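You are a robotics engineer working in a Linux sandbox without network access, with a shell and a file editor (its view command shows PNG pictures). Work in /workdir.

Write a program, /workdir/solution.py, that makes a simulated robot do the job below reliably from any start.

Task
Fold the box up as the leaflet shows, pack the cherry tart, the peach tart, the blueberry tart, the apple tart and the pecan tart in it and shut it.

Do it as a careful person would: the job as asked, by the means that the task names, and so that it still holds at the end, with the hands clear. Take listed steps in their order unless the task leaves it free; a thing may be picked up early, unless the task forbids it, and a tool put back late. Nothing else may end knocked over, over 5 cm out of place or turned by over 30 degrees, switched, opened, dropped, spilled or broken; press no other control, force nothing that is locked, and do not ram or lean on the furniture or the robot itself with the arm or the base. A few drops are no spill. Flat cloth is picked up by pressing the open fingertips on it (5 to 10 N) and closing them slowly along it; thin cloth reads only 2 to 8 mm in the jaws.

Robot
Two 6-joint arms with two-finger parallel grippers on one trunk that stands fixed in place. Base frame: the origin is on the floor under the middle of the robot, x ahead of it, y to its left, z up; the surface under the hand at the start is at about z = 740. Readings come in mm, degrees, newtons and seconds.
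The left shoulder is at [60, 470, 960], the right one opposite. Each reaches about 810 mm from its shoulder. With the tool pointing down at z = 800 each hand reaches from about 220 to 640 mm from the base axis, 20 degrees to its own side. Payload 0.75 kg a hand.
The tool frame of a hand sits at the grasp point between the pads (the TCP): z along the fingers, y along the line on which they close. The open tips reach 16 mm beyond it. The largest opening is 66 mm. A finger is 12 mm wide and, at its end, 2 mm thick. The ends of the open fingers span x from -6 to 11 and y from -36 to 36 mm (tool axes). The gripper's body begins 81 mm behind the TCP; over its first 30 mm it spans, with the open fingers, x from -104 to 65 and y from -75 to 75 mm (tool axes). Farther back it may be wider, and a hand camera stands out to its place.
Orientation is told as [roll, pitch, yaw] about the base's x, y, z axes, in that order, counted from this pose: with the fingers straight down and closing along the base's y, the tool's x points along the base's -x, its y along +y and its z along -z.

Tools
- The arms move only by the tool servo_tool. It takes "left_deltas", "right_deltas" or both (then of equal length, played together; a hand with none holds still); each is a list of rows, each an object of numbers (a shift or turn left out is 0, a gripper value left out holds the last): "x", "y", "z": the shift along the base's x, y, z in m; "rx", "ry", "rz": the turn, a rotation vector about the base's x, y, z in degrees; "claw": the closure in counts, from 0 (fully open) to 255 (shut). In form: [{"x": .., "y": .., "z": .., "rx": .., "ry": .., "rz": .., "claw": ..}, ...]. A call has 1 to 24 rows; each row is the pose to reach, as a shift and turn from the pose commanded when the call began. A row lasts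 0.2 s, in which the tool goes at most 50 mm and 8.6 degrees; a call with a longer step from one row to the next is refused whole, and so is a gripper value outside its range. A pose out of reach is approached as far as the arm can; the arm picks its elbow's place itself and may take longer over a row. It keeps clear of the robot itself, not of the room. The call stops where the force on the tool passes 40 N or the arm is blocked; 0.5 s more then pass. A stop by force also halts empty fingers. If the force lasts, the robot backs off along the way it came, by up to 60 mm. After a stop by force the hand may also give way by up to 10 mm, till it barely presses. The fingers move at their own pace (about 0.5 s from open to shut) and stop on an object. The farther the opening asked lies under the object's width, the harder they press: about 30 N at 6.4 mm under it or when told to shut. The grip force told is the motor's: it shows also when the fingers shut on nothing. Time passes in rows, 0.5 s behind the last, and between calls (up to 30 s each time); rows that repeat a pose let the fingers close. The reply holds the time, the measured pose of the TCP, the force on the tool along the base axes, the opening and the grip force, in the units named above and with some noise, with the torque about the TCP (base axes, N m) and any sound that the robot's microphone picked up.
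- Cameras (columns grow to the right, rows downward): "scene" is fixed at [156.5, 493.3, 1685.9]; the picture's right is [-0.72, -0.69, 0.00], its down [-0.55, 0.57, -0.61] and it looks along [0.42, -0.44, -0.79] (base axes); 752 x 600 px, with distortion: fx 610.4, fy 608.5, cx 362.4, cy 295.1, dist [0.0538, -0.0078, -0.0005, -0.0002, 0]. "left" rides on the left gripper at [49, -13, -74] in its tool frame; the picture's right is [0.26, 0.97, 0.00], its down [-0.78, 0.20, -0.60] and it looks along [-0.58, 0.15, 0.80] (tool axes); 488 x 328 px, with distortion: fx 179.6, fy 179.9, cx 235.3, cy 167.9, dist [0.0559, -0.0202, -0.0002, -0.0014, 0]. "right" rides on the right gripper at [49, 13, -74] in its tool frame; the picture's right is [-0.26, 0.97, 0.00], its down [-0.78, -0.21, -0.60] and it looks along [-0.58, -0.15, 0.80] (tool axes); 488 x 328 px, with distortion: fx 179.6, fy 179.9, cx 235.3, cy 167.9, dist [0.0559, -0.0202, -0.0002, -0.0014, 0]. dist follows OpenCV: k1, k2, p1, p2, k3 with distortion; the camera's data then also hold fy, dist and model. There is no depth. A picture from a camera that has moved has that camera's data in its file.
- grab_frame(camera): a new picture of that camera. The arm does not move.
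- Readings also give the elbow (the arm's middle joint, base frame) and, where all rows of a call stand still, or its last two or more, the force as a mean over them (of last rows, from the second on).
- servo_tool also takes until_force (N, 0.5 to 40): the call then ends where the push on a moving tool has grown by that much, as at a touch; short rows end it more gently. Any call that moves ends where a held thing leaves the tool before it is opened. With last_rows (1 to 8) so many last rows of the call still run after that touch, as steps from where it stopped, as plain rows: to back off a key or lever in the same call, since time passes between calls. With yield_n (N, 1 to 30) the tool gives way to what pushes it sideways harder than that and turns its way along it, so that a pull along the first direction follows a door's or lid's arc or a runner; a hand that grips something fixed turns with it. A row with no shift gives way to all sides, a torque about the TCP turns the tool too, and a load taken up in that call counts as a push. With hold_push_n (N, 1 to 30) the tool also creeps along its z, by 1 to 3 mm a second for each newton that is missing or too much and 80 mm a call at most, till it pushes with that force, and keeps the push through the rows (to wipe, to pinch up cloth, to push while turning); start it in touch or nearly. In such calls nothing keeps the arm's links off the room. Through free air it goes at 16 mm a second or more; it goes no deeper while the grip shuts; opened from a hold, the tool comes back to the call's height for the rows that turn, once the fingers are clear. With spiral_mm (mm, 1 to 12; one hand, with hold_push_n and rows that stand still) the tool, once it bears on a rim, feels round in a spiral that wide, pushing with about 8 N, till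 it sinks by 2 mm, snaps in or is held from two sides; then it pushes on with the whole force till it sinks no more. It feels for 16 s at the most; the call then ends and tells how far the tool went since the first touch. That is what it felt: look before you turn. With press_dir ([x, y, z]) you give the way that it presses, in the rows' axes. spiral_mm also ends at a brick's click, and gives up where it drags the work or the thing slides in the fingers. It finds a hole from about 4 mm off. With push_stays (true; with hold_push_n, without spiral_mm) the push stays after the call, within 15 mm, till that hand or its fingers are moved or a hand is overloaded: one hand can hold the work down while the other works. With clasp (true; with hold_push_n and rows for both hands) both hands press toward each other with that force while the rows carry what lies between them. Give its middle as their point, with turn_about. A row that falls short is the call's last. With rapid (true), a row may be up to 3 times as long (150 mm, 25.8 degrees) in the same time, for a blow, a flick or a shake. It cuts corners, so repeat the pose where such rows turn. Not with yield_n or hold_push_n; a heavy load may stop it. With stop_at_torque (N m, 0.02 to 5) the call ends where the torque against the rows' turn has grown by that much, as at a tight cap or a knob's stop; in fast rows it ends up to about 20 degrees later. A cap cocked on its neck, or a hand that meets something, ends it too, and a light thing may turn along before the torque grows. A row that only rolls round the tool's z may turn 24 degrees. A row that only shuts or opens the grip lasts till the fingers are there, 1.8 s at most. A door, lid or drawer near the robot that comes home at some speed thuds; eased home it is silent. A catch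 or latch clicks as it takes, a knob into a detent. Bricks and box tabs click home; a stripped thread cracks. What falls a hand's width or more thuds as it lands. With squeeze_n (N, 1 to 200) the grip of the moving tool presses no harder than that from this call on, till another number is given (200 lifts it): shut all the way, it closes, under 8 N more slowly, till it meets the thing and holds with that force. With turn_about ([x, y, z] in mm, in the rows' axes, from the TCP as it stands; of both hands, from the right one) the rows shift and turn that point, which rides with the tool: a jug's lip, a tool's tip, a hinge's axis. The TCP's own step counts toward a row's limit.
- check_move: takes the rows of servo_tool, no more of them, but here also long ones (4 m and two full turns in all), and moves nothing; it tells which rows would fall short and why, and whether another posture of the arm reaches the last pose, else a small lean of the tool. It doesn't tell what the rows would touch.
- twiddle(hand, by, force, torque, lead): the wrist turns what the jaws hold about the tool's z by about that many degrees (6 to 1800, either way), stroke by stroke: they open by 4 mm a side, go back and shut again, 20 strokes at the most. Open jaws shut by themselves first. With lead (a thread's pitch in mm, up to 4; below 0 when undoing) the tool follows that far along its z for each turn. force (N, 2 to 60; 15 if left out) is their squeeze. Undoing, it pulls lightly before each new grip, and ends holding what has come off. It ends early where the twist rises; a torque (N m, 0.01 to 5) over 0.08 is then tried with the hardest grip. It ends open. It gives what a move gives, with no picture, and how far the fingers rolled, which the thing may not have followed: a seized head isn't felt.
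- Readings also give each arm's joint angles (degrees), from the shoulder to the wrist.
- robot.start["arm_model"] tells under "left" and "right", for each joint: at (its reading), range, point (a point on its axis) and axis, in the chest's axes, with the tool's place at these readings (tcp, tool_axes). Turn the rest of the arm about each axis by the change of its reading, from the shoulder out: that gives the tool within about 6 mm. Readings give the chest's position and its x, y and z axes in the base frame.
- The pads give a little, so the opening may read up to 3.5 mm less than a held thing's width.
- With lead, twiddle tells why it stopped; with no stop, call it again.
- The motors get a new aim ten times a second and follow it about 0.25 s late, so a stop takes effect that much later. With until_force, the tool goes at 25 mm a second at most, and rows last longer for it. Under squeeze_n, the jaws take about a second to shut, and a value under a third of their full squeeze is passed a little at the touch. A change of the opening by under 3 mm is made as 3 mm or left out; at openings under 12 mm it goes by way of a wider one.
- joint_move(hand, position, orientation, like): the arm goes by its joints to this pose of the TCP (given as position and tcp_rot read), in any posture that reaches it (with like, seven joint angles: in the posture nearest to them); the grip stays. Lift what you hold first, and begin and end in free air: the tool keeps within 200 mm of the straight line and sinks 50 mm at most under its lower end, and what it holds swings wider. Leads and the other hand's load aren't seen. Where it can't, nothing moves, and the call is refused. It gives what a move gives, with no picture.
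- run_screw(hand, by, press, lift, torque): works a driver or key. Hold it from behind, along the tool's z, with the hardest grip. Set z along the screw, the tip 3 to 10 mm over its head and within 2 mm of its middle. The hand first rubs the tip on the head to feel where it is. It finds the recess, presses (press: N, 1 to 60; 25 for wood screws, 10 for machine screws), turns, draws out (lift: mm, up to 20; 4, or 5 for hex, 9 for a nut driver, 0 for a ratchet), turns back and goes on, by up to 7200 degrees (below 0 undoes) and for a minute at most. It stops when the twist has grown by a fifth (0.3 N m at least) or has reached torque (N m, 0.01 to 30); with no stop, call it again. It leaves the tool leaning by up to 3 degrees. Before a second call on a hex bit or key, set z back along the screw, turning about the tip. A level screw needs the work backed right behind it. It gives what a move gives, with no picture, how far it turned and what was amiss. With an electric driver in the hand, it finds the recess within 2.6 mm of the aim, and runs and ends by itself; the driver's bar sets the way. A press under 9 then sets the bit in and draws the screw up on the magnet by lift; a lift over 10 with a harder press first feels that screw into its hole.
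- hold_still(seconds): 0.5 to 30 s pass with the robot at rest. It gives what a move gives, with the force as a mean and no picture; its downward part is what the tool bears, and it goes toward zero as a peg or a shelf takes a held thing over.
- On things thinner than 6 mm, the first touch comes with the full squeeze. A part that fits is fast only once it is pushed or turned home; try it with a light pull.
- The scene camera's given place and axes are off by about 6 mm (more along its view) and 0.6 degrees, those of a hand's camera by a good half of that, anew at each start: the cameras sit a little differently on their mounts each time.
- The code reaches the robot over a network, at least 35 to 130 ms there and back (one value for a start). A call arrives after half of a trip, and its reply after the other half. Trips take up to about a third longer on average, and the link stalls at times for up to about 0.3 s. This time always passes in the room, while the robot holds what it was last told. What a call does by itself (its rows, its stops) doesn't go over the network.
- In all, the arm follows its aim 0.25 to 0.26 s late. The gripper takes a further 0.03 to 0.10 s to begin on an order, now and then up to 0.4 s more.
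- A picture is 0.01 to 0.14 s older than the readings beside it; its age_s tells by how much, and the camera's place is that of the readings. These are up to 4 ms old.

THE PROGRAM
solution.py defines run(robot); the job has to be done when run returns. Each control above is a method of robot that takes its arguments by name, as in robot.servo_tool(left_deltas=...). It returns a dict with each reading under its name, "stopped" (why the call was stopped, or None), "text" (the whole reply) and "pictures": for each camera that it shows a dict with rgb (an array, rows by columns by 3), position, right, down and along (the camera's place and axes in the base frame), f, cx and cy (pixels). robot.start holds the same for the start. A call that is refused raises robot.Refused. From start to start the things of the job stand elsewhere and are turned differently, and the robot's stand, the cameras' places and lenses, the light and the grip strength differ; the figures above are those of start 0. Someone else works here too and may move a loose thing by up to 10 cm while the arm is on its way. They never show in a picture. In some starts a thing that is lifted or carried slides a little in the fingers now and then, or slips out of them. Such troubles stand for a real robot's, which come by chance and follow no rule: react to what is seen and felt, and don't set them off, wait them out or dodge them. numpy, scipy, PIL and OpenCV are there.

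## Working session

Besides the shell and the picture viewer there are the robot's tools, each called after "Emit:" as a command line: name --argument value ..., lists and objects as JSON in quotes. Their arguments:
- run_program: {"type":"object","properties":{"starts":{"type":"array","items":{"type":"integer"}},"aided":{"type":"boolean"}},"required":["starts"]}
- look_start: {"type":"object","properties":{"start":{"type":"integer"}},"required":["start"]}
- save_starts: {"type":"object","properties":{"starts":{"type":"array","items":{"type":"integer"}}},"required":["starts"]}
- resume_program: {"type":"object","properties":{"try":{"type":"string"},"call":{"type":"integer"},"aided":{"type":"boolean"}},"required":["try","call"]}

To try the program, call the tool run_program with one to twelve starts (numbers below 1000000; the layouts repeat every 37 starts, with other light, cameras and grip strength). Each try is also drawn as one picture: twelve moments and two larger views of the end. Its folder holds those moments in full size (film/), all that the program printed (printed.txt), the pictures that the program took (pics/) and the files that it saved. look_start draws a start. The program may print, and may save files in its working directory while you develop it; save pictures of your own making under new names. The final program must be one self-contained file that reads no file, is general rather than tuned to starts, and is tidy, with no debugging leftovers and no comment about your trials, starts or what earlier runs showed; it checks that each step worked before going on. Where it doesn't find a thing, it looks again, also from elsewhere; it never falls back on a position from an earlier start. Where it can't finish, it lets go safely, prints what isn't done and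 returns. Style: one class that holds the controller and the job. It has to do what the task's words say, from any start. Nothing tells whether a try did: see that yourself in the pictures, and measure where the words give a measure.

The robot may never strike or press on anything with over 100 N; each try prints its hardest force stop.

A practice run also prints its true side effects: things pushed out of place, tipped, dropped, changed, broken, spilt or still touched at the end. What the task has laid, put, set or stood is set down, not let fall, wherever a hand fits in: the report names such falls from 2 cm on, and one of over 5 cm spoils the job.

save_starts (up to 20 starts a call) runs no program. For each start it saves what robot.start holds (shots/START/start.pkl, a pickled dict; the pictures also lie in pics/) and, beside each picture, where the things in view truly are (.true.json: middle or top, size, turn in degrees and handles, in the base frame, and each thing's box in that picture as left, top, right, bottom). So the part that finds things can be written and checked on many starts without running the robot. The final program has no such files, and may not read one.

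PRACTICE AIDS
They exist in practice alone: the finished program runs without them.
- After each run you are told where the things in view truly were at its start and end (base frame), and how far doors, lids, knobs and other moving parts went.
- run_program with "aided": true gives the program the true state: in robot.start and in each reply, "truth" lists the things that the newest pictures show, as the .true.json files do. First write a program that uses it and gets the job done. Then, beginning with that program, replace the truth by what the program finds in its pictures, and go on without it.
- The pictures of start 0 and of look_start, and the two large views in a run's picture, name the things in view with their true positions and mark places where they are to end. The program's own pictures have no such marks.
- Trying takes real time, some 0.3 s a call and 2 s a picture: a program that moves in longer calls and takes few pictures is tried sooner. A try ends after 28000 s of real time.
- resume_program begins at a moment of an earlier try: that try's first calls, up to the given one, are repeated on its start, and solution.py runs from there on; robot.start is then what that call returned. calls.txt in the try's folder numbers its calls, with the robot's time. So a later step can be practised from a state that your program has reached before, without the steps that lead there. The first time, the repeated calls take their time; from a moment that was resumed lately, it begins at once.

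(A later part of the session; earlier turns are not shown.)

```bash
cd /workdir; ls; wc -l src/* dev/*.py; cat tools/mk.sh
```

```text
dev
pics
runs
shots
solution.py
src
start0
tools
v
  175 src/a_head.py
  227 src/b_motion.py
  317 src/f_steps.py
   51 src/z_dev.py
   20 dev/e1.py
   14 dev/e2.py
   30 dev/e3.py
   34 dev/e4.py
   26 dev/e5.py
   39 dev/e6.py
   38 dev/e7.py
   28 dev/e8.py
   41 dev/f1.py
   44 dev/f2.py
    6 dev/f3.py
    8 dev/f4.py
   29 dev/f_steps_old.py
   48 dev/kin.py
   47 dev/lib0.py
  110 dev/lib1.py
   25 dev/steps.py
   79 dev/steps_old.py
   55 dev/vis.py
 1491 total
#!/bin/bash
# mk.sh dev/x.py : build an experiment
cd /workdir; cat src/[a-y]_*.py src/z_dev.py "$@" | sed "s/hand cannot reach its place')/hand cannot reach its place', asked.round())/" > solution.py
```

```bash
cd /workdir; cat src/a_head.py src/b_motion.py
```

```text
"""Fold a mailer box, pack five tarts in it and shut it, with two soft arms.

Lengths are in mm, angles in degrees and forces in N.  The box frame has its origin on the
table under the middle of the box's floor, y toward the lid and z up.
"""
from types import SimpleNamespace

import cv2
import numpy as np
from scipy.spatial.transform import Rotation


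def vec(*values):
    return np.array(values, float)


def unit(v):
    return np.asarray(v, float) / np.linalg.norm(v)


def sin(angle):
    return np.sin(np.radians(angle))


def cos(angle):
    return np.cos(np.radians(angle))


def heading(v):
    return np.degrees(np.arctan2(v[1], v[0]))


def wrap(angle):
    return (angle + 180) % 360 - 180


def turn(rotvec):
    return Rotation.from_rotvec(np.asarray(rotvec, float), degrees=True).as_matrix()


def rotvec(R):
    return Rotation.from_matrix(R).as_rotvec(degrees=True)


def about_y(a):
    return np.array([[cos(a), 0, sin(a)], [0, 1, 0], [-sin(a), 0, cos(a)]])


def about_z(a):
    return np.array([[cos(a), -sin(a), 0], [sin(a), cos(a), 0], [0, 0, 1]])


def facing(azimuth, tilt, roll):
    """Tool axes for fingers that point toward an azimuth, tilted from straight down.

    With roll 0 the jaws close level and the camera is underneath; with roll 90 or -90 the
    finger on that side of the tool's y is the lower one."""
    return about_z(azimuth) @ about_y(-tilt) @ DOWN @ about_z(-roll)


X, Y, Z = np.eye(3)
DOWN = np.diag([-1.0, 1.0, -1.0])
TABLE = 740.0

# The arms: waist, shoulder, elbow, forearm roll, wrist pitch, wrist roll.
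HANDS = ('left', 'right')
SIDE = {'left': 1.0, 'right': -1.0}
JOINT_MIN = vec(-175, -104, 2, -175, -105, -175)
JOINT_MAX = vec(175, 70, 178, 175, 126, 175)
STIFFNESS = vec(0.75, 4.6, 3.96, 1.36, 0.65, 0.18)  # N m per degree
UPPER_ARM, FOREARM, WRIST = vec(59.55, 0, 300), 300.0, 199.75
WIDE = 66.0
TIP = (3, 0, 16)  # a point of the fingers: tool x, finger (-1, 1, or 0 for between them), tool z
GRASP = (3, 0, 0)


def chain(hand, q):
    """The TCP's pose, and a point and the axis of each joint."""
    s = SIDE[hand]
    shoulder = vec(60, 470 * s, 960)
    waist = about_z(-s * q[0])
    upper = waist @ about_y(q[1])
    elbow = shoulder + upper @ UPPER_ARM
    fore = upper @ about_y(q[2])
    wrist = elbow + FOREARM * fore[:, 2]
    rolled = fore @ about_z(-s * q[3])
    R = rolled @ about_y(q[4]) @ about_z(-s * q[5])
    points = np.array([shoulder, shoulder, elbow, wrist, wrist, wrist])
    axes = np.array([-s * Z, waist[:, 1], waist[:, 1], -s * fore[:, 2], rolled[:, 1], -s * R[:, 2]])
    return wrist + WRIST * R[:, 2], R, points, axes


def forward(hand, q):
    return chain(hand, q)[:2]


def inverse(hand, p, R, near=None):
    """Joint angles for a TCP pose, with the wrist as near as may be to a given posture."""
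    s = SIDE[hand]
    w = p - WRIST * R[:, 2] - vec(60, 470 * s, 960)
    upper, kink = np.linalg.norm(UPPER_ARM), heading(UPPER_ARM[::-2])
    bend = np.degrees(np.arccos(np.clip((w @ w - upper ** 2 - FOREARM ** 2) / (2 * upper * FOREARM), -1, 1)))
    lean = heading((w[2], np.hypot(w[0], w[1]))) - heading((upper + FOREARM * cos(bend), FOREARM * sin(bend)))
    M = (about_z(heading(w)) @ about_y(lean + bend)).T @ R
    pitch = np.degrees(np.arccos(np.clip(M[2, 2], -1, 1)))
    postures = [vec(-s * heading(w), lean - kink, bend + kink, -s * heading(k * M[:2, 2]), k * pitch,
                    -s * heading((-k * M[2, 0], k * M[2, 1]))) for k in (1, -1)]
    if near is None:
        return postures[0]
    return min((near + wrap(q - near) for q in postures), key=lambda q: np.abs(q - near).sum())


def slack(hand, q):
    """How far each joint sags under gravity, and how far its friction holds it back."""
    p, R, points, axes = chain(hand, q)

    def lever(joint, point):
        return np.cross(point - points[joint], -Z) @ axes[joint] / 1000

    bracket = points[3] - 100 * R[:, 0]
    load = 2.41 * lever(1, points[2]) + 1.18 * lever(1, points[3]) + 0.53 * lever(1, p)
    sag = vec(0, 0.15 + load, 0.3, 2.9 * lever(3, p) + 1.8 * lever(3, bracket),
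              1.15 * lever(4, p) + 0.78 * lever(4, bracket), 0)
    return sag, vec(0.18, 0.58 + 0.5 * abs(load), 0.45, 0.2, 0.25, 0.25)


# The blank: each panel's parent, the outward normal and the place of its crease, and its outline.
CARD = 3.0


def mirrored(half):
    return half + [(-x, y) for x, y in half[::-1]]


PANELS = {
    'floor': (None, None, 0, mirrored([(91.5, -96.5), (91.5, 96.5)])),
    'front': ('floor', -Y, 96.5, mirrored([(92.9, -145.5), (92.9, -96.5)])),
    'top': ('front', -Y, 144.3, mirrored([(89.2, -151.3), (89.2, -144.3)])),
    'inner': ('top', -Y, 151.3, mirrored([(33.7, -196.8), (34.5, -199.8), (67, -199.8), (67.8, -196.8),
                                          (86, -196.8), (89.2, -151.3)])),
    'back': ('floor', Y, 96.5, mirrored([(92, 96.5), (92, 146)])),
    'lid': ('back', Y, 145, mirrored([(88, 145), (88, 328)])),
    'flap': ('lid', Y, 328, mirrored([(82.6, 328), (70.8, 368.5)])),
}
for sign in (-1, 1):
    for kind, parent, normal, crease, outline in (
            ('side', 'floor', sign * X, 91.5, [(91.5, -94.2), (139.8, -94.2), (139.8, 94.2), (91.5, 94.2)]),
            ('front ear', ('side', sign), -Y, 93.5,
             [(95.3, -152.2), (128.4, -152.2), (138, -133.2), (138, -93.5), (95.3, -93.5)]),
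            ('back ear', ('side', sign), Y, 93.5,
             [(95, 93.5), (138, 93.5), (138, 129.9), (128.2, 149.6), (95, 149.6)]),
            ('wing', 'lid', sign * X, 86.5, [(86.5, 152), (99, 157.5), (110, 168), (120, 181), (127.5, 196),
                                             (127.5, 306.5), (86.5, 320.7)])):
        PANELS[kind, sign] = (parent, normal, crease, [(sign * x, y) for x, y in outline[::sign]])


def folded(panel, angles):
    """Rotation and shift that take a panel from its place in the flat blank to its folded place."""
    parent, normal, crease, _ = PANELS[panel]
    if parent is None:
        return np.eye(3), np.zeros(3)
    R, shift = folded(parent, angles)
    fold, pivot = turn(np.cross(normal, Z) * angles.get(panel, 0)), normal * crease + Z * CARD / 2
    return R @ fold, shift + R @ (pivot - fold @ pivot)


def on_panel(panel, angles, x, y, z=CARD / 2):
    R, shift = folded(panel, angles)
    return R @ vec(x, y, z) + shift


class Trouble(Exception):
    """A step did not go as it should."""


class BoxJob:
    """The controller and the job."""

    def __init__(self, robot):
        self.robot = robot
        self.state = robot.start
        self.origin, self.axes = vec(0, 0, TABLE), np.eye(3)
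        self.angles = {panel: 0.0 for panel in PANELS}
        self.arms = {hand: SimpleNamespace(bias=np.zeros(6), opening=WIDE) for hand in HANDS}
        self.front, self.back, self.near = 'left', 'right', 1
        self.clicked = False
        for hand in HANDS:
            self.take_over(hand)

    # ---- Where the arms are ----

    def joints(self, hand):
        """The joint angles as read, refined by the finer reading of the tool's pose."""
        near = np.delete(vec(*self.state[hand + '_joint angles']), 2)
        R = Rotation.from_euler('xyz', self.state[hand + '_tcp_rot'], degrees=True).as_matrix() @ DOWN
        return inverse(hand, vec(*self.state[hand + '_position']), R, near)

    def pose(self, hand):
        """The TCP's true pose in the base frame."""
        return forward(hand, self.joints(hand) + self.arms[hand].bias)

    def tool_point(self, tip, opening):
        return vec(tip[0], tip[1] * opening / 2, tip[2])

    def place(self, hand, tip=TIP):
        """Where a point of the fingers is, in the box frame."""
        p, R = self.pose(hand)
        return self.to_box(p + R @ self.tool_point(tip, self.state[hand + '_opening']))

    def aimed(self, hand, tip=TIP):
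        """Where a point of the fingers was last sent, in the box frame."""
        arm = self.arms[hand]
        return self.to_box(arm.goal[0] + arm.goal[1] @ self.tool_point(tip, arm.opening))

    def to_box(self, point):
        return (point - self.origin) @ self.axes

    def to_base(self, point):
        return self.origin + np.asarray(point, float) @ self.axes.T

    def set_frame(self, x, y, yaw):
        self.origin, self.axes = vec(x, y, TABLE), about_z(yaw)

    # ---- Moving ----

    def take_over(self, hand):
        """Start afresh from where the arm stands, as the robot does after a stop."""
        arm = self.arms[hand]
        arm.q = self.joints(hand)
        arm.command = forward(hand, arm.q - slack(hand, arm.q)[0])
        arm.goal = self.pose(hand)
        arm.way, arm.trim, arm.force = np.zeros(6), np.zeros(6), np.zeros(3)
        arm.adrift = True

    def command(self, hand, row):
        """The pose to ask for so that the soft arm reaches a row's pose and pushes with its force."""
        arm = self.arms[hand]
        q = inverse(hand, row.p, row.R, arm.q + arm.bias) - arm.bias
        arm.way = arm.way + (np.sign(q - arm.q) - arm.way) * (1 - np.exp(-np.abs(q - arm.q) / 0.06))
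        arm.q, arm.goal, arm.opening, arm.force = q, (row.p, row.R), row.opening, row.force
        sag, friction = slack(hand, q)
        p, R, points, axes = chain(hand, q)
        torque = np.sum(np.cross(p + R @ row.tip - points, row.force) * axes, axis=1) / 1000
        asked = q - sag + friction * arm.way + arm.trim + torque / STIFFNESS
        if np.any(asked < JOINT_MIN) or np.any(asked > JOINT_MAX):
            raise Trouble(f'the {hand} hand cannot reach its place')
        return asked

    def rows(self, hand, points, R=None, tip=TIP, opening=None, force=None, step=35.0, least=1):
        """Rows that lead a point of the fingers through places in the box frame.

        R and opening are one value, reached at the first place, or one for each place.  The
        force grows to its new value over the whole way."""
        arm = self.arms[hand]
        points = np.atleast_2d(np.asarray(points, float))
        last = (self.aimed(hand, tip), self.axes.T @ arm.goal[1], arm.opening)
        turns = np.broadcast_to(last[1] if R is None else R, (len(points), 3, 3))
        openings = np.broadcast_to(last[2] if opening is None else opening, len(points))
        path = []
        for target in zip(points, turns, openings):
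            shift, swing, gape = target[0] - last[0], rotvec(target[1] @ last[1].T), target[2] - last[2]
            count = int(np.ceil(max(np.linalg.norm(shift) / step, np.linalg.norm(swing) / min(7, step),
                                    abs(gape) / (8 if tip[1] else 22), 1)))
            path += [(last[0] + shift * t, turn(swing * t) @ last[1], last[2] + gape * t)
                     for t in np.arange(1, count + 1) / count]
            last = target
        path += [last] * (least - len(path))
        change = 0 if force is None else self.axes @ vec(*force) - arm.force
        rows = []
        for i, (point, axes, gape) in enumerate(path):
            axes, local = self.axes @ axes, self.tool_point(tip, gape)
            rows.append(SimpleNamespace(p=self.to_base(point) - axes @ local, R=axes, opening=float(gape),
                                        tip=local, force=arm.force + change * (i + 1) / len(path)))
        return rows

    def play(self, rows, **options):
        """Play rows for one hand or both.  Tells whether they ran to their end."""
        kept = {hand: dict(vars(self.arms[hand])) for hand in rows}
        last = {hand: inverse(hand, *self.arms[hand].command, self.arms[hand].q) for hand in rows}
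        steps = []
        try:
            for i in range(max(map(len, rows.values()))):
                asked = {hand: self.command(hand, own[min(i, len(own) - 1)]) for hand, own in rows.items()}
                parts = 1
                for hand in rows:
                    (p0, R0), (p1, R1) = forward(hand, last[hand]), forward(hand, asked[hand])
                    parts = max(parts, np.linalg.norm(p1 - p0) / 47, np.linalg.norm(rotvec(R1 @ R0.T)) / 8.1)
                for t in np.arange(1, np.ceil(parts) + 1) / np.ceil(parts):
                    steps.append({hand: (*forward(hand, last[hand] + t * (asked[hand] - last[hand])),
                                         self.arms[hand].opening) for hand in rows})
                last = asked
        except Trouble:
            for hand in rows:
                vars(self.arms[hand]).update(kept[hand])
            raise
        size = int(np.ceil(len(steps) / np.ceil(len(steps) / 24)))
        return all(self.send(steps[i:i + size], options) for i in range(0, len(steps), size))

    def send(self, steps, options):
        deltas = {}
        for hand in steps[0]:
            p0, R0 = self.arms[hand].command
            deltas[hand + '_deltas'] = [
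                dict(zip(('x', 'y', 'z', 'rx', 'ry', 'rz', 'claw'),
                         map(float, (*(p - p0) / 1000, *rotvec(R @ R0.T), np.clip(255 * (1 - gape / WIDE), 0, 255)))))
                for p, R, gape in (step[hand] for step in steps)]
        self.note(self.robot.servo_tool(**deltas, **options))
        for hand in steps[0]:
            self.arms[hand].command = steps[-1][hand][:2]
        short = [hand for hand in steps[0] if hand + ' hand out of reach' in self.state['text']]
        for hand in HANDS if self.state['stopped'] else short:
            self.take_over(hand)
        return not (self.state['stopped'] or short)

    def note(self, reply):
        self.state = reply
        self.clicked |= 'click' in reply['text']

    def wait(self, seconds):
        self.note(self.robot.hold_still(seconds=seconds))

    def move(self, hand, points, R=None, tip=TIP, opening=None, force=None, step=35.0, least=1, **options):
        if not self.play({hand: self.rows(hand, points, R, tip, opening, force, step, least)}, **options):
            raise Trouble(f'the {hand} hand was stopped')

    def attempt(self, hand, *way, **how):
        """Move where a stop does no harm."""
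        return self.play({hand: self.rows(hand, *way, **how)})

    def settle(self, hand):
        """In free air, take what the arm is off by into its later commands."""
        arm = self.arms[hand]
        arm.trim = np.clip(arm.trim + arm.q - self.joints(hand), -1.5, 1.5)

    def stay(self, hand):
        """Take the place where the hand has got to for its aim."""
        arm = self.arms[hand]
        arm.q, arm.goal = self.joints(hand), self.pose(hand)

    def push(self, hand):
        """The force with which the hand reads to push, in the box frame."""
        return -vec(*self.state[hand + '_force']) @ self.axes

    def swing(self, hand, point, R, tip=TIP, opening=None):
        """Go through free air to a pose in the box frame by the joints, which suits large turns."""
        arm = self.arms[hand]
        end = self.rows(hand, point, R, tip, opening, (0, 0, 0))[-1]
        start, goal = arm.q + arm.bias, inverse(hand, end.p, end.R)
        if arm.adrift:
            self.anchor(hand)
        arm.trim = np.zeros(6)
        count = int(np.ceil(max(np.max(np.abs(goal - start) / vec(4, 4, 4, 7, 7, 7)), 3)))
        rows = []
        for t in np.arange(1, count + 1) / count:
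            p, axes = forward(hand, start + t * (goal - start))
            rows.append(SimpleNamespace(**{**vars(end), 'p': p, 'R': axes}))
        if not self.play({hand: rows}):
            raise Trouble(f'the {hand} hand was stopped')

    def anchor(self, hand):
        """Make the commanded pose known exactly again."""
        arm = self.arms[hand]
        p, R = forward(hand, arm.q - slack(hand, arm.q)[0])
        self.state = self.robot.joint_move(
            hand=hand, position=p.tolist(), like=np.insert(arm.q, 2, 0).tolist(),
            orientation=Rotation.from_matrix(R @ DOWN).as_euler('xyz', degrees=True).tolist())
        arm.command, arm.way, arm.adrift = (p, R), np.zeros(6), False

    def travel(self, hand, point, R, tip=TIP, opening=None, height=90.0, step=35.0):
        """Rise, cross over at a safe height and come down to a place."""
        here = self.aimed(hand)
        if here[2] < height - 1:
            self.move(hand, vec(*here[:2], height), force=(0, 0, 0))
        self.swing(hand, vec(*point[:2], max(height, point[2])), R, tip, opening)
        if point[2] < height:
            self.move(hand, point, tip=tip, step=step)

    def press(self, hand, x, y, R, height=90.0, force=16.0):
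        """Hold the card down with the shut fingers."""
        self.let_up(hand)
        self.travel(hand, (x, y, 14), R, opening=0, height=height)
        self.move(hand, (x, y, CARD + 1), step=4)
        self.move(hand, (x, y, CARD + 1), force=(0, 0, -force), least=4)

    def let_up(self, hand):
        """Take the push off a hand and lift it clear of the card."""
        if np.any(self.arms[hand].force):
            here = self.place(hand)
            self.move(hand, here + Z, force=(0, 0, 0), least=3)
            self.move(hand, here + 14 * Z, step=7)

    def touch_down(self, hand, tip):
        """Lower a fingertip in small steps until it lags behind, and tell its height there."""
        start, lags, pushes = self.aimed(hand, tip), [], []
        for depth in np.arange(0, 8, 0.7):
            self.move(hand, start - depth * Z, tip=tip)
            lags.append(self.place(hand, tip)[2] - self.aimed(hand, tip)[2])
            pushes.append(-self.push(hand)[2])
            if lags[-1] > min(lags) + 1.7 or (pushes[-1] > min(pushes) + 4.5 and lags[-1] > min(lags) + 0.6):
                break
        self.stay(hand)
        return self.place(hand, tip)[2]
```

```bash
cd /workdir; cat src/f_steps.py; cat dev/steps.py dev/f3.py
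```

```text
    # ---- Holding and shifting the box ----

    def end_of(self, hand):
        """The sign of the box's y at the end where a hand works."""
        return -1 if hand == self.front else 1

    def lengthwise(self, hand, tilt, upright=True, skew=0.0):
        """Tool axes for fingers that point along the box from the hand's own end.

        Upright jaws have one finger above the other; skew turns the fingers away from the robot."""
        azimuth = -self.end_of(hand) * (90 + skew * self.near)
        return facing(azimuth, tilt, 90 * SIDE[hand] * upright)

    def reaching(self, hand, point, roll=0.0):
        """Tool axes, in the box frame, with which a hand gets to a place at ease."""
        out = self.to_base(point) - vec(60, 470 * SIDE[hand], 0)
        tilt = np.degrees(np.arcsin(np.clip((np.hypot(*out[:2]) - 440) / 216, 0.1, 0.62)))
        return self.axes.T @ facing(heading(out), tilt, roll)

    def hold(self, hand, force=16.0):
        """Press the box's floor on the table."""
        self.press(hand, 0, 45 * self.end_of(hand), self.lengthwise(hand, 35, skew=15), force=force)

    def stand_back(self, hand, distance=190.0, height=130.0):
        self.let_up(hand)
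        self.travel(hand, (0, distance * self.end_of(hand), height), self.lengthwise(hand, 30), height=height)

    def slide_to(self, x, y, yaw, holds):
        """Slide the box over the table under one or both hands."""
        for hand, spot in holds.items():
            self.press(hand, *spot, self.reaching(hand, vec(*spot, 0)), force=7.0)
        start = vec(*self.origin[:2], heading(self.axes[:, 0]))
        change = vec(x - start[0], y - start[1], wrap(yaw - start[2]))
        count = int(max(np.hypot(*change[:2]) / 6, abs(change[2]) / 2, 4))
        turns = {hand: self.arms[hand].goal[1] for hand in holds}
        rows = {hand: [] for hand in holds}
        for t in np.arange(1, count + 3) / count:
            before = {hand: self.to_base((*spot, 0)) for hand, spot in holds.items()}
            self.set_frame(*(start + change * min(t, 1)))
            for hand, spot in holds.items():
                row = self.rows(hand, (*spot, CARD + 1), self.axes.T @ turns[hand])[-1]
                shift = self.to_base((*spot, 0)) - before[hand]
                row.force = 2.8 * shift / (np.linalg.norm(shift) + 0.5) - 7 * Z
                rows[hand].append(row)
        self.play(rows)
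        for hand in holds:
            self.let_up(hand)

    def slip_beneath(self, hand, x, y):
        """Get a lower finger under a flat panel's edge while the other hand tips the box up by a side."""
        other, k, end = HANDS[hand == 'left'], self.near, self.end_of(hand)
        low, R = (3, SIDE[hand], 16), self.lengthwise(other, 32, upright=False)
        self.stand_back(hand, abs(y) + 20, 80)
        self.let_up(other)
        grip, pivot, tipped = vec(91.5 * k, -30 * end, 34), vec(-91.5 * k, 0, 0), about_y(-7 * k)
        self.travel(other, grip + 45 * Z, R, GRASP, 56, height=85)
        self.look(other)
        self.travel(hand, (x, y + 12 * end, 14), self.lengthwise(hand, 42), low, WIDE, height=60)
        self.move(other, grip, tip=GRASP, step=15)
        self.move(other, grip, tip=GRASP, opening=0, least=4)
        self.move(other, pivot + tipped @ (grip - pivot), tipped @ R, GRASP, step=5)
        self.move(hand, [(x, y + 10 * end, 5), (x, y - 8 * end, 5), (x, y - 15 * end, 11)], tip=low, step=5)
        self.attempt(other, grip, R, GRASP, step=5)
        self.move(other, grip, tip=GRASP, opening=50, least=2)
        self.hold(other)
        self.look(other)
        return low

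    # ---- Folding ----

    def lift_ear(self, k):
        """Pick a flat front ear up by friction on its edge and get the lower finger under it."""
        hand, ear, edge = self.front, ('front ear', k), (113 * k, -152.2)
        R, low = self.lengthwise(hand, 28), (3, SIDE[hand], 16)
        for attempt in range(7):
            spot = vec(edge[0], edge[1] - 1, 0)
            self.travel(hand, spot - 4 * Y + 11 * Z, R, low, WIDE, height=9 if attempt else 80)
            self.move(hand, spot - 4 * Y + 3.5 * Z, tip=low, step=3)
            spot[2] = self.touch_down(hand, low)
            self.move(hand, spot, tip=low, step=1)
            self.move(hand, spot, tip=low, force=3 * Y, least=4)
            self.move(hand, spot + 2 * Z, tip=low, step=0.3)
            arc = [spot + 58.7 * vec(0, 1 - cos(a), sin(a)) for a in np.linspace(5, 30, 6)]
            self.move(hand, arc, tip=low, force=vec(0, 2.6, -1.5), step=1.1)
            self.move(hand, spot + vec(0, -10, 16), tip=low, force=(0, 0, 0), step=5)
            self.look(hand, ear)
            if self.angles[ear] > 3.3:
                self.move(hand, spot + vec((0, -6, 5), (0, -4, 1), (0, 5, 1), (0, 12, 5)), tip=low, step=3)
                return low
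        raise Trouble('an ear cannot be picked up')

    def start_side(self, k):
        """Raise a side by its front ear until it stays a little up, and flatten the ear again."""
        hand, side, ear = self.front, ('side', k), ('front ear', k)
        low = self.lift_ear(k)
        bend = 56 if k == self.near else 50
        R = self.lengthwise(hand, 90 - bend) @ about_y(-10 * k * self.near)
        turns = np.arange(0, 51, 5)
        grips = [on_panel(ear, {side: a, ear: bend}, 118 * k, -135) for a in turns]
        axes = np.array([folded(side, {side: a})[0] @ R for a in turns])
        self.move(hand, [on_panel(ear, {ear: a}, 118 * k, -130, 0) for a in (15, 30, 40)], tip=low, step=6)
        self.move(hand, grips[0], R, GRASP, opening=0, step=5)
        self.move(hand, grips[1:], axes[1:], GRASP, step=5)
        self.wait(2)
        self.move(hand, grips[-1], tip=GRASP, opening=40, least=3)
        self.move(hand, grips[-1] - 45 * axes[-1][:, 2] + 20 * Z, tip=GRASP, step=12)
        self.angles.update({side: 22, ear: 30})
        spot = on_panel(ear, {side: 19}, 103 * k, -140, CARD)
        self.travel(hand, spot + vec(0, 10, 45), self.lengthwise(hand, 25), opening=0, height=70)
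        self.move(hand, [spot + vec(0, 3, 15), spot], step=5)
        self.move(hand, spot, force=(0, 0, -3), least=3)
        self.let_up(hand)
        self.angles.update({side: 15, ear: 10})
        self.look(hand, side, ear)

    def overfold_side(self, k):
        """Push a side far over and keep it there, so that it springs back to upright."""
        hand, side, inward = self.front, ('side', k), -k * X
        R, outer = about_y(4 * k) @ self.lengthwise(hand, 25, upright=False), (8, -k, 16)

        def rim(a):
            return np.maximum(on_panel(side, {side: a}, 139.8 * k, -65, 0) + vec(-k, 0, -12), (-200, -200, 2))

        def face(a):
            return on_panel(side, {side: a}, 127 * k, -65, 0)

        start = self.angles[side]
        self.travel(hand, rim(start) - 7 * inward, R, outer, WIDE, height=70)
        self.move(hand, rim(start), tip=outer, force=1.5 * inward, step=2)
        self.move(hand, [rim(a) for a in np.linspace(start + 4, 75, 9)], tip=outer, step=2.5)
        self.look(hand)
        self.move(hand, [face(a) for a in np.linspace(90, 156, 7)], tip=outer, step=4,
                  force=9 * (inward * sin(150) + Z * cos(150)))
        self.wait(12)
        self.look(hand)
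        self.move(hand, [face(a) for a in range(140, 89, -10)] + [(106 * k, -65, 42), (108 * k, -65, 80)],
                  tip=outer, force=(0, 0, 0), step=10)
        self.angles.update({side: 90, ('front ear', k): -8, ('back ear', k): -20})
        self.look(hand, side)

    def fold_ear(self, hand, k):
        """Sweep an ear in with one finger and keep it there past the right angle."""
        end = self.end_of(hand)
        ear, far = ('front ear' if end < 0 else 'back ear', k), k != self.near
        R = about_y(-10 * k * far) @ self.lengthwise(hand, 42 if far and end > 0 else 30, upright=False)
        inner = (3, -k * end, 16)

        def spot(a, r=40.0):
            return vec(k * (94 - r * sin(a)), end * (93.5 + r * cos(a)), 25)

        arc = [spot(-58, 46)] + [spot(a) for a in np.linspace(-30, 140, 12)]
        self.travel(hand, arc[0], R, inner, 0, height=75)
        self.move(hand, arc, tip=inner, opening=[np.clip(122 - k * p[0], 0, WIDE) for p in arc], step=8)
        self.wait(5)
        self.look(hand)
        self.move(hand, [spot(120), spot(100), spot(80), spot(72) + 55 * Z], tip=inner, step=15)
        self.angles[ear] = 87
        self.look(hand, ear)

    def raise_front(self):
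        hand = self.front
        low = self.slip_beneath(hand, 20 * self.near, -196.8)
        turns = np.arange(10, 91, 10)
        arc = [on_panel('inner', {'front': a, 'top': a / 12, 'inner': a / 12}, (20 - a / 5) * self.near, -177, 0)
               for a in turns]
        self.move(hand, arc, np.array([self.lengthwise(hand, max(42 - a / 4, 28)) for a in turns]), low, step=8)
        self.wait(3)
        self.look(hand)
        self.move(hand, [(0, -135, 85), (0, -160, 125)], tip=low, step=12)
        self.angles.update(front=50, top=1, inner=1)

    def roll_front(self):
        """Roll the inner wall over the ears with the upper finger, while the lower one backs the front wall."""
        hand = self.front
        high, low = (3, -SIDE[hand], 16), (3, SIDE[hand], 16)
        if self.angles['top'] + self.angles['inner'] < 45:
            turns = np.arange(20, 181, 16)
            self.move(hand, [(0, -190, 125), (0, -185, 65)], self.lengthwise(hand, 28), high, 24, step=20)
            self.move(hand, [(0, -150, 72), (0, -125, 81), (0, -100, 86)], tip=high, step=8)
        else:
            turns = np.arange(100, 181, 16)
            self.travel(hand, (0, -140, 30), self.lengthwise(hand, 40), low, WIDE, height=110)
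            self.move(hand, (0, -99, 30), tip=low, opening=54, step=6)
        tilts = np.minimum(28, (180 - turns) * 0.35)
        arc = [on_panel('inner', {'front': 90 - 4 * (80 < a < 160), 'top': min(0.6 * a, 90),
                                  'inner': a - min(0.6 * a, 90)}, 0, -183, 0) for a in turns]
        gapes = [max((p[1] + 100) / cos(t), 24 * (a < 90)) for p, t, a in zip(arc, tilts, turns)]
        axes = np.array([self.lengthwise(hand, t) for t in tilts])
        for part in (slice(0, -5), slice(-5, -2), slice(-2, None)):
            self.attempt(hand, arc[part], axes[part], high, gapes[part], step=5)
            self.show(hand, high)
            self.look(hand)
        self.attempt(hand, (0, -93, 17), opening=0, least=5)
        self.wait(2)
        self.look(hand)
        if not self.clicked:
            self.attempt(hand, (0, -93, 14), opening=12, least=3)
            self.attempt(hand, (0, -93, 8), step=1.5)
            self.attempt(hand, (0, -93, 8), opening=0, least=5)
            self.look(hand)
        self.attempt(hand, self.place(hand), opening=40, least=3)
        self.move(hand, (0, -97, 90), step=15)
        self.look(hand, 'front', 'top', 'inner')

    def wing_grip(self, k, angles, splay):
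        """Place and axes for a pinch on the front end of a wing."""
        wing = ('wing', k)
        flat = facing(-90 - splay * k, 90, 90 * SIDE[self.back])
        return on_panel(wing, angles, 117 * k, 299), folded(wing, angles)[0] @ flat

    def follow(self, hand, poses, **how):
        self.move(hand, [pose[0] for pose in poses], np.array([pose[1] for pose in poses]), GRASP, **how)

    def raise_back(self):
        """Lift the lid by its near wing and stand the back wall up.  The wing stays in the fingers."""
        hand, k = self.back, self.near
        low = self.slip_beneath(hand, 110 * k, 312.6)
        self.move(hand, [on_panel(('wing', k), {'back': 0.6 * a, 'lid': 0.4 * a}, 112 * k, 290, 0)
                         for a in range(8, 41, 8)], tip=low, step=10)
        self.look(hand)
        self.follow(hand, [self.wing_grip(k, {'back': 32, 'lid': 18}, 25)], opening=0, step=6)
        self.look(hand)
        self.follow(hand, [self.wing_grip(k, {'back': 32 + 58 * t, 'lid': 18 - 15 * t}, 25)
                           for t in np.linspace(0.1, 1, 10)], step=12)
        self.wait(6)
        self.look(hand)
        self.follow(hand, [self.wing_grip(k, {'back': a, 'lid': 0}, 25) for a in (80, 70, 60)], step=15)
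        self.angles.update(back=60, lid=0)

    def fold_wing(self, k, splay):
        """Turn a pinched wing far over, keep it there and let it go."""
        hand, wing = self.back, ('wing', k)
        self.follow(hand, [self.wing_grip(k, {**self.angles, wing: a}, splay) for a in range(10, 151, 10)], step=12)
        self.wait(8)
        self.show(hand, GRASP)
        self.look(hand, use=False)
        back = [self.wing_grip(k, {**self.angles, wing: a}, splay) for a in range(140, 89, -10)]
        self.follow(hand, back, step=12)
        self.move(hand, back[-1][0], tip=GRASP, opening=36, least=3)
        self.move(hand, back[-1][0] - 70 * back[-1][1][:, 2], tip=GRASP, step=15)
        self.angles[wing] = 88

    def take(self, hand, grip):
        """Come along the fingers to a grip on a panel that stands free, and pinch it."""
        point, R = grip()
        self.travel(hand, point - 75 * R[:, 2], R, GRASP, WIDE, height=point[2] + 75)
        self.look(hand, 'back', 'lid')
        point, R = grip()
        self.follow(hand, [(point - 45 * R[:, 2], R), (point, R)], step=15)
        self.move(hand, point, tip=GRASP, opening=0, least=4)

    def fold_flap(self):
        hand = self.back

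        def grip(angles):
            return on_panel('flap', angles, 0, 360), folded('flap', angles)[0] @ self.lengthwise(hand, 90)

        self.take(hand, lambda: grip(self.angles))
        poses = [grip({**self.angles, 'flap': a}) for a in range(10, 101, 10)]
        self.follow(hand, poses, step=12)
        self.wait(3)
        self.show(hand, GRASP)
        self.look(hand, use=False)
        self.follow(hand, poses[-2:4:-1], step=15)
        self.move(hand, poses[5][0], tip=GRASP, opening=40, least=3)
        self.move(hand, poses[5][0] - 60 * poses[5][1][:, 2], tip=GRASP, step=15)
        self.angles['flap'] = 57

    def shut(self):
        """Push the lid over from behind, tuck the flap in from the front and press the lid home."""
        front, back = self.front, self.back
        self.let_up(front)
        self.travel(front, (0, -112, 25), self.lengthwise(front, 50), opening=0, height=110)
        self.move(front, (0, -99.5, 25), step=6)
        R, rest = self.lengthwise(back, 50), dict(self.angles)
        low = {'back': rest['back'] - 12, 'lid': rest['lid']}
        self.travel(back, on_panel('lid', low, 0, 365, 0), R, opening=0, height=250)
        lifted = [{'back': low['back'] + t * (70 - low['back']), 'lid': low['lid'] + t * (22 - low['lid'])}
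                  for t in np.linspace(0, 1, 8)]
        self.move(back, [on_panel('lid', a, 0, 308, 0) for a in lifted], step=15)
        self.look(front, use=False)
        self.move(back, on_panel('lid', {'back': 80, 'lid': 15}, 0, 210, 0), step=12)
        self.look(front, use=False)
        for stage in ((25, 35, 45), (52, 59, 66)):
            self.move(back, [on_panel('lid', {'back': 89, 'lid': a}, 0, 212, 0) for a in stage], step=4)
            self.show(back)
            self.look(front, use=False)
        self.angles.update(back=88, lid=66)

        def on_flap(lid, flap, above=0.0):
            return on_panel('flap', {'back': 88, 'lid': lid, 'flap': flap}, 0, 349, -above)

        self.move(front, [(0, -150, 60), (0, -150, 140), on_flap(66, 57, 20)], step=25)
        self.move(front, on_flap(68, 62), step=4)
        self.look(front, use=False)
        self.move(back, self.aimed(back) + vec(0, 25, 25), step=12)
        self.move(back, [(0, 130, 90), (0, 120, 32)], self.lengthwise(back, 40), step=25)
        self.move(back, (0, 99.5, 32), step=5)
        self.look(back, use=False)
        self.move(front, [on_flap(*a) for a in ((70, 75), (73, 90), (76, 102))], step=4)
        self.show(front)
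        self.look(front, use=False)
        self.move(front, [on_flap(*a) for a in ((80, 101), (83.5, 97))], step=3)
        self.show(front)
        self.look(front, use=False)
        self.move(front, [(0, -112, 62), (0, -112, 95)], step=8)
        self.look(front, use=False)
        self.move(front, [(0, -70, 95), (0, -70, 52)], self.lengthwise(front, 25), step=6)
        self.move(front, (0, -70, 51), force=(0, 0, -4), least=4)
        self.wait(6)
        self.look(front, use=False)
        self.let_up(front)
        self.move(back, (0, 125, 40), step=10)
        self.stand_back(front)
        self.stand_back(back)
        self.look(front, 'back', 'lid')
class S(Dev):
    def boot(s):
        for h in HANDS: s.arms[h].bias=DQ16[h];s.take_over(h)
        s.set_frame(400,15,176);s.peek('scene');s.peek('left');s.peek('right')
    def look(s,hand,*panels,use=True):
        import sys;A=dict(s.angles);s.peek(hand,sys._getframe(1).f_code.co_name)
        s.angles.update({p:a for p,a in A.items() if p not in panels})
    def sides(s):
        F,B=s.front,s.back
        for k in (-s.near,s.near): s.hold(B);s.look(B);s.start_side(k);s.overfold_side(k)
    def ears(s):
        F,B=s.front,s.back
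        for k in (-s.near,s.near): s.fold_ear(F,k)
        s.stand_back(B);s.hold(F,10);s.look(F)
        for k in (-s.near,s.near): s.fold_ear(B,k)
    def wall(s):
        s.raise_front()
        for i in range(2):
            s.roll_front()
            if s.clicked: break
    def lid(s):
        F,B,k=s.front,s.back,s.near
        s.raise_back();s.fold_wing(k,25);s.angles.update(back=42,lid=-6);s.look(B,'back','lid')
        s.slide_to(390,0,heading(s.axes[:,0]),{F:(0,-30)});s.hold(F);s.look(F)
        s.take(B,lambda:s.wing_grip(-k,s.angles,22));s.fold_wing(-k,22);s.fold_flap();s.look(B,'back','lid')
class E(S):
    def go(s):
        s.boot()
        s.slide_to(415,35,187,{'left':(0,-120),'right':(0,150)});s.look('right')
        s.sides();s.ears();s.wall();s.lid();s.shut()
run=dev(E)
```

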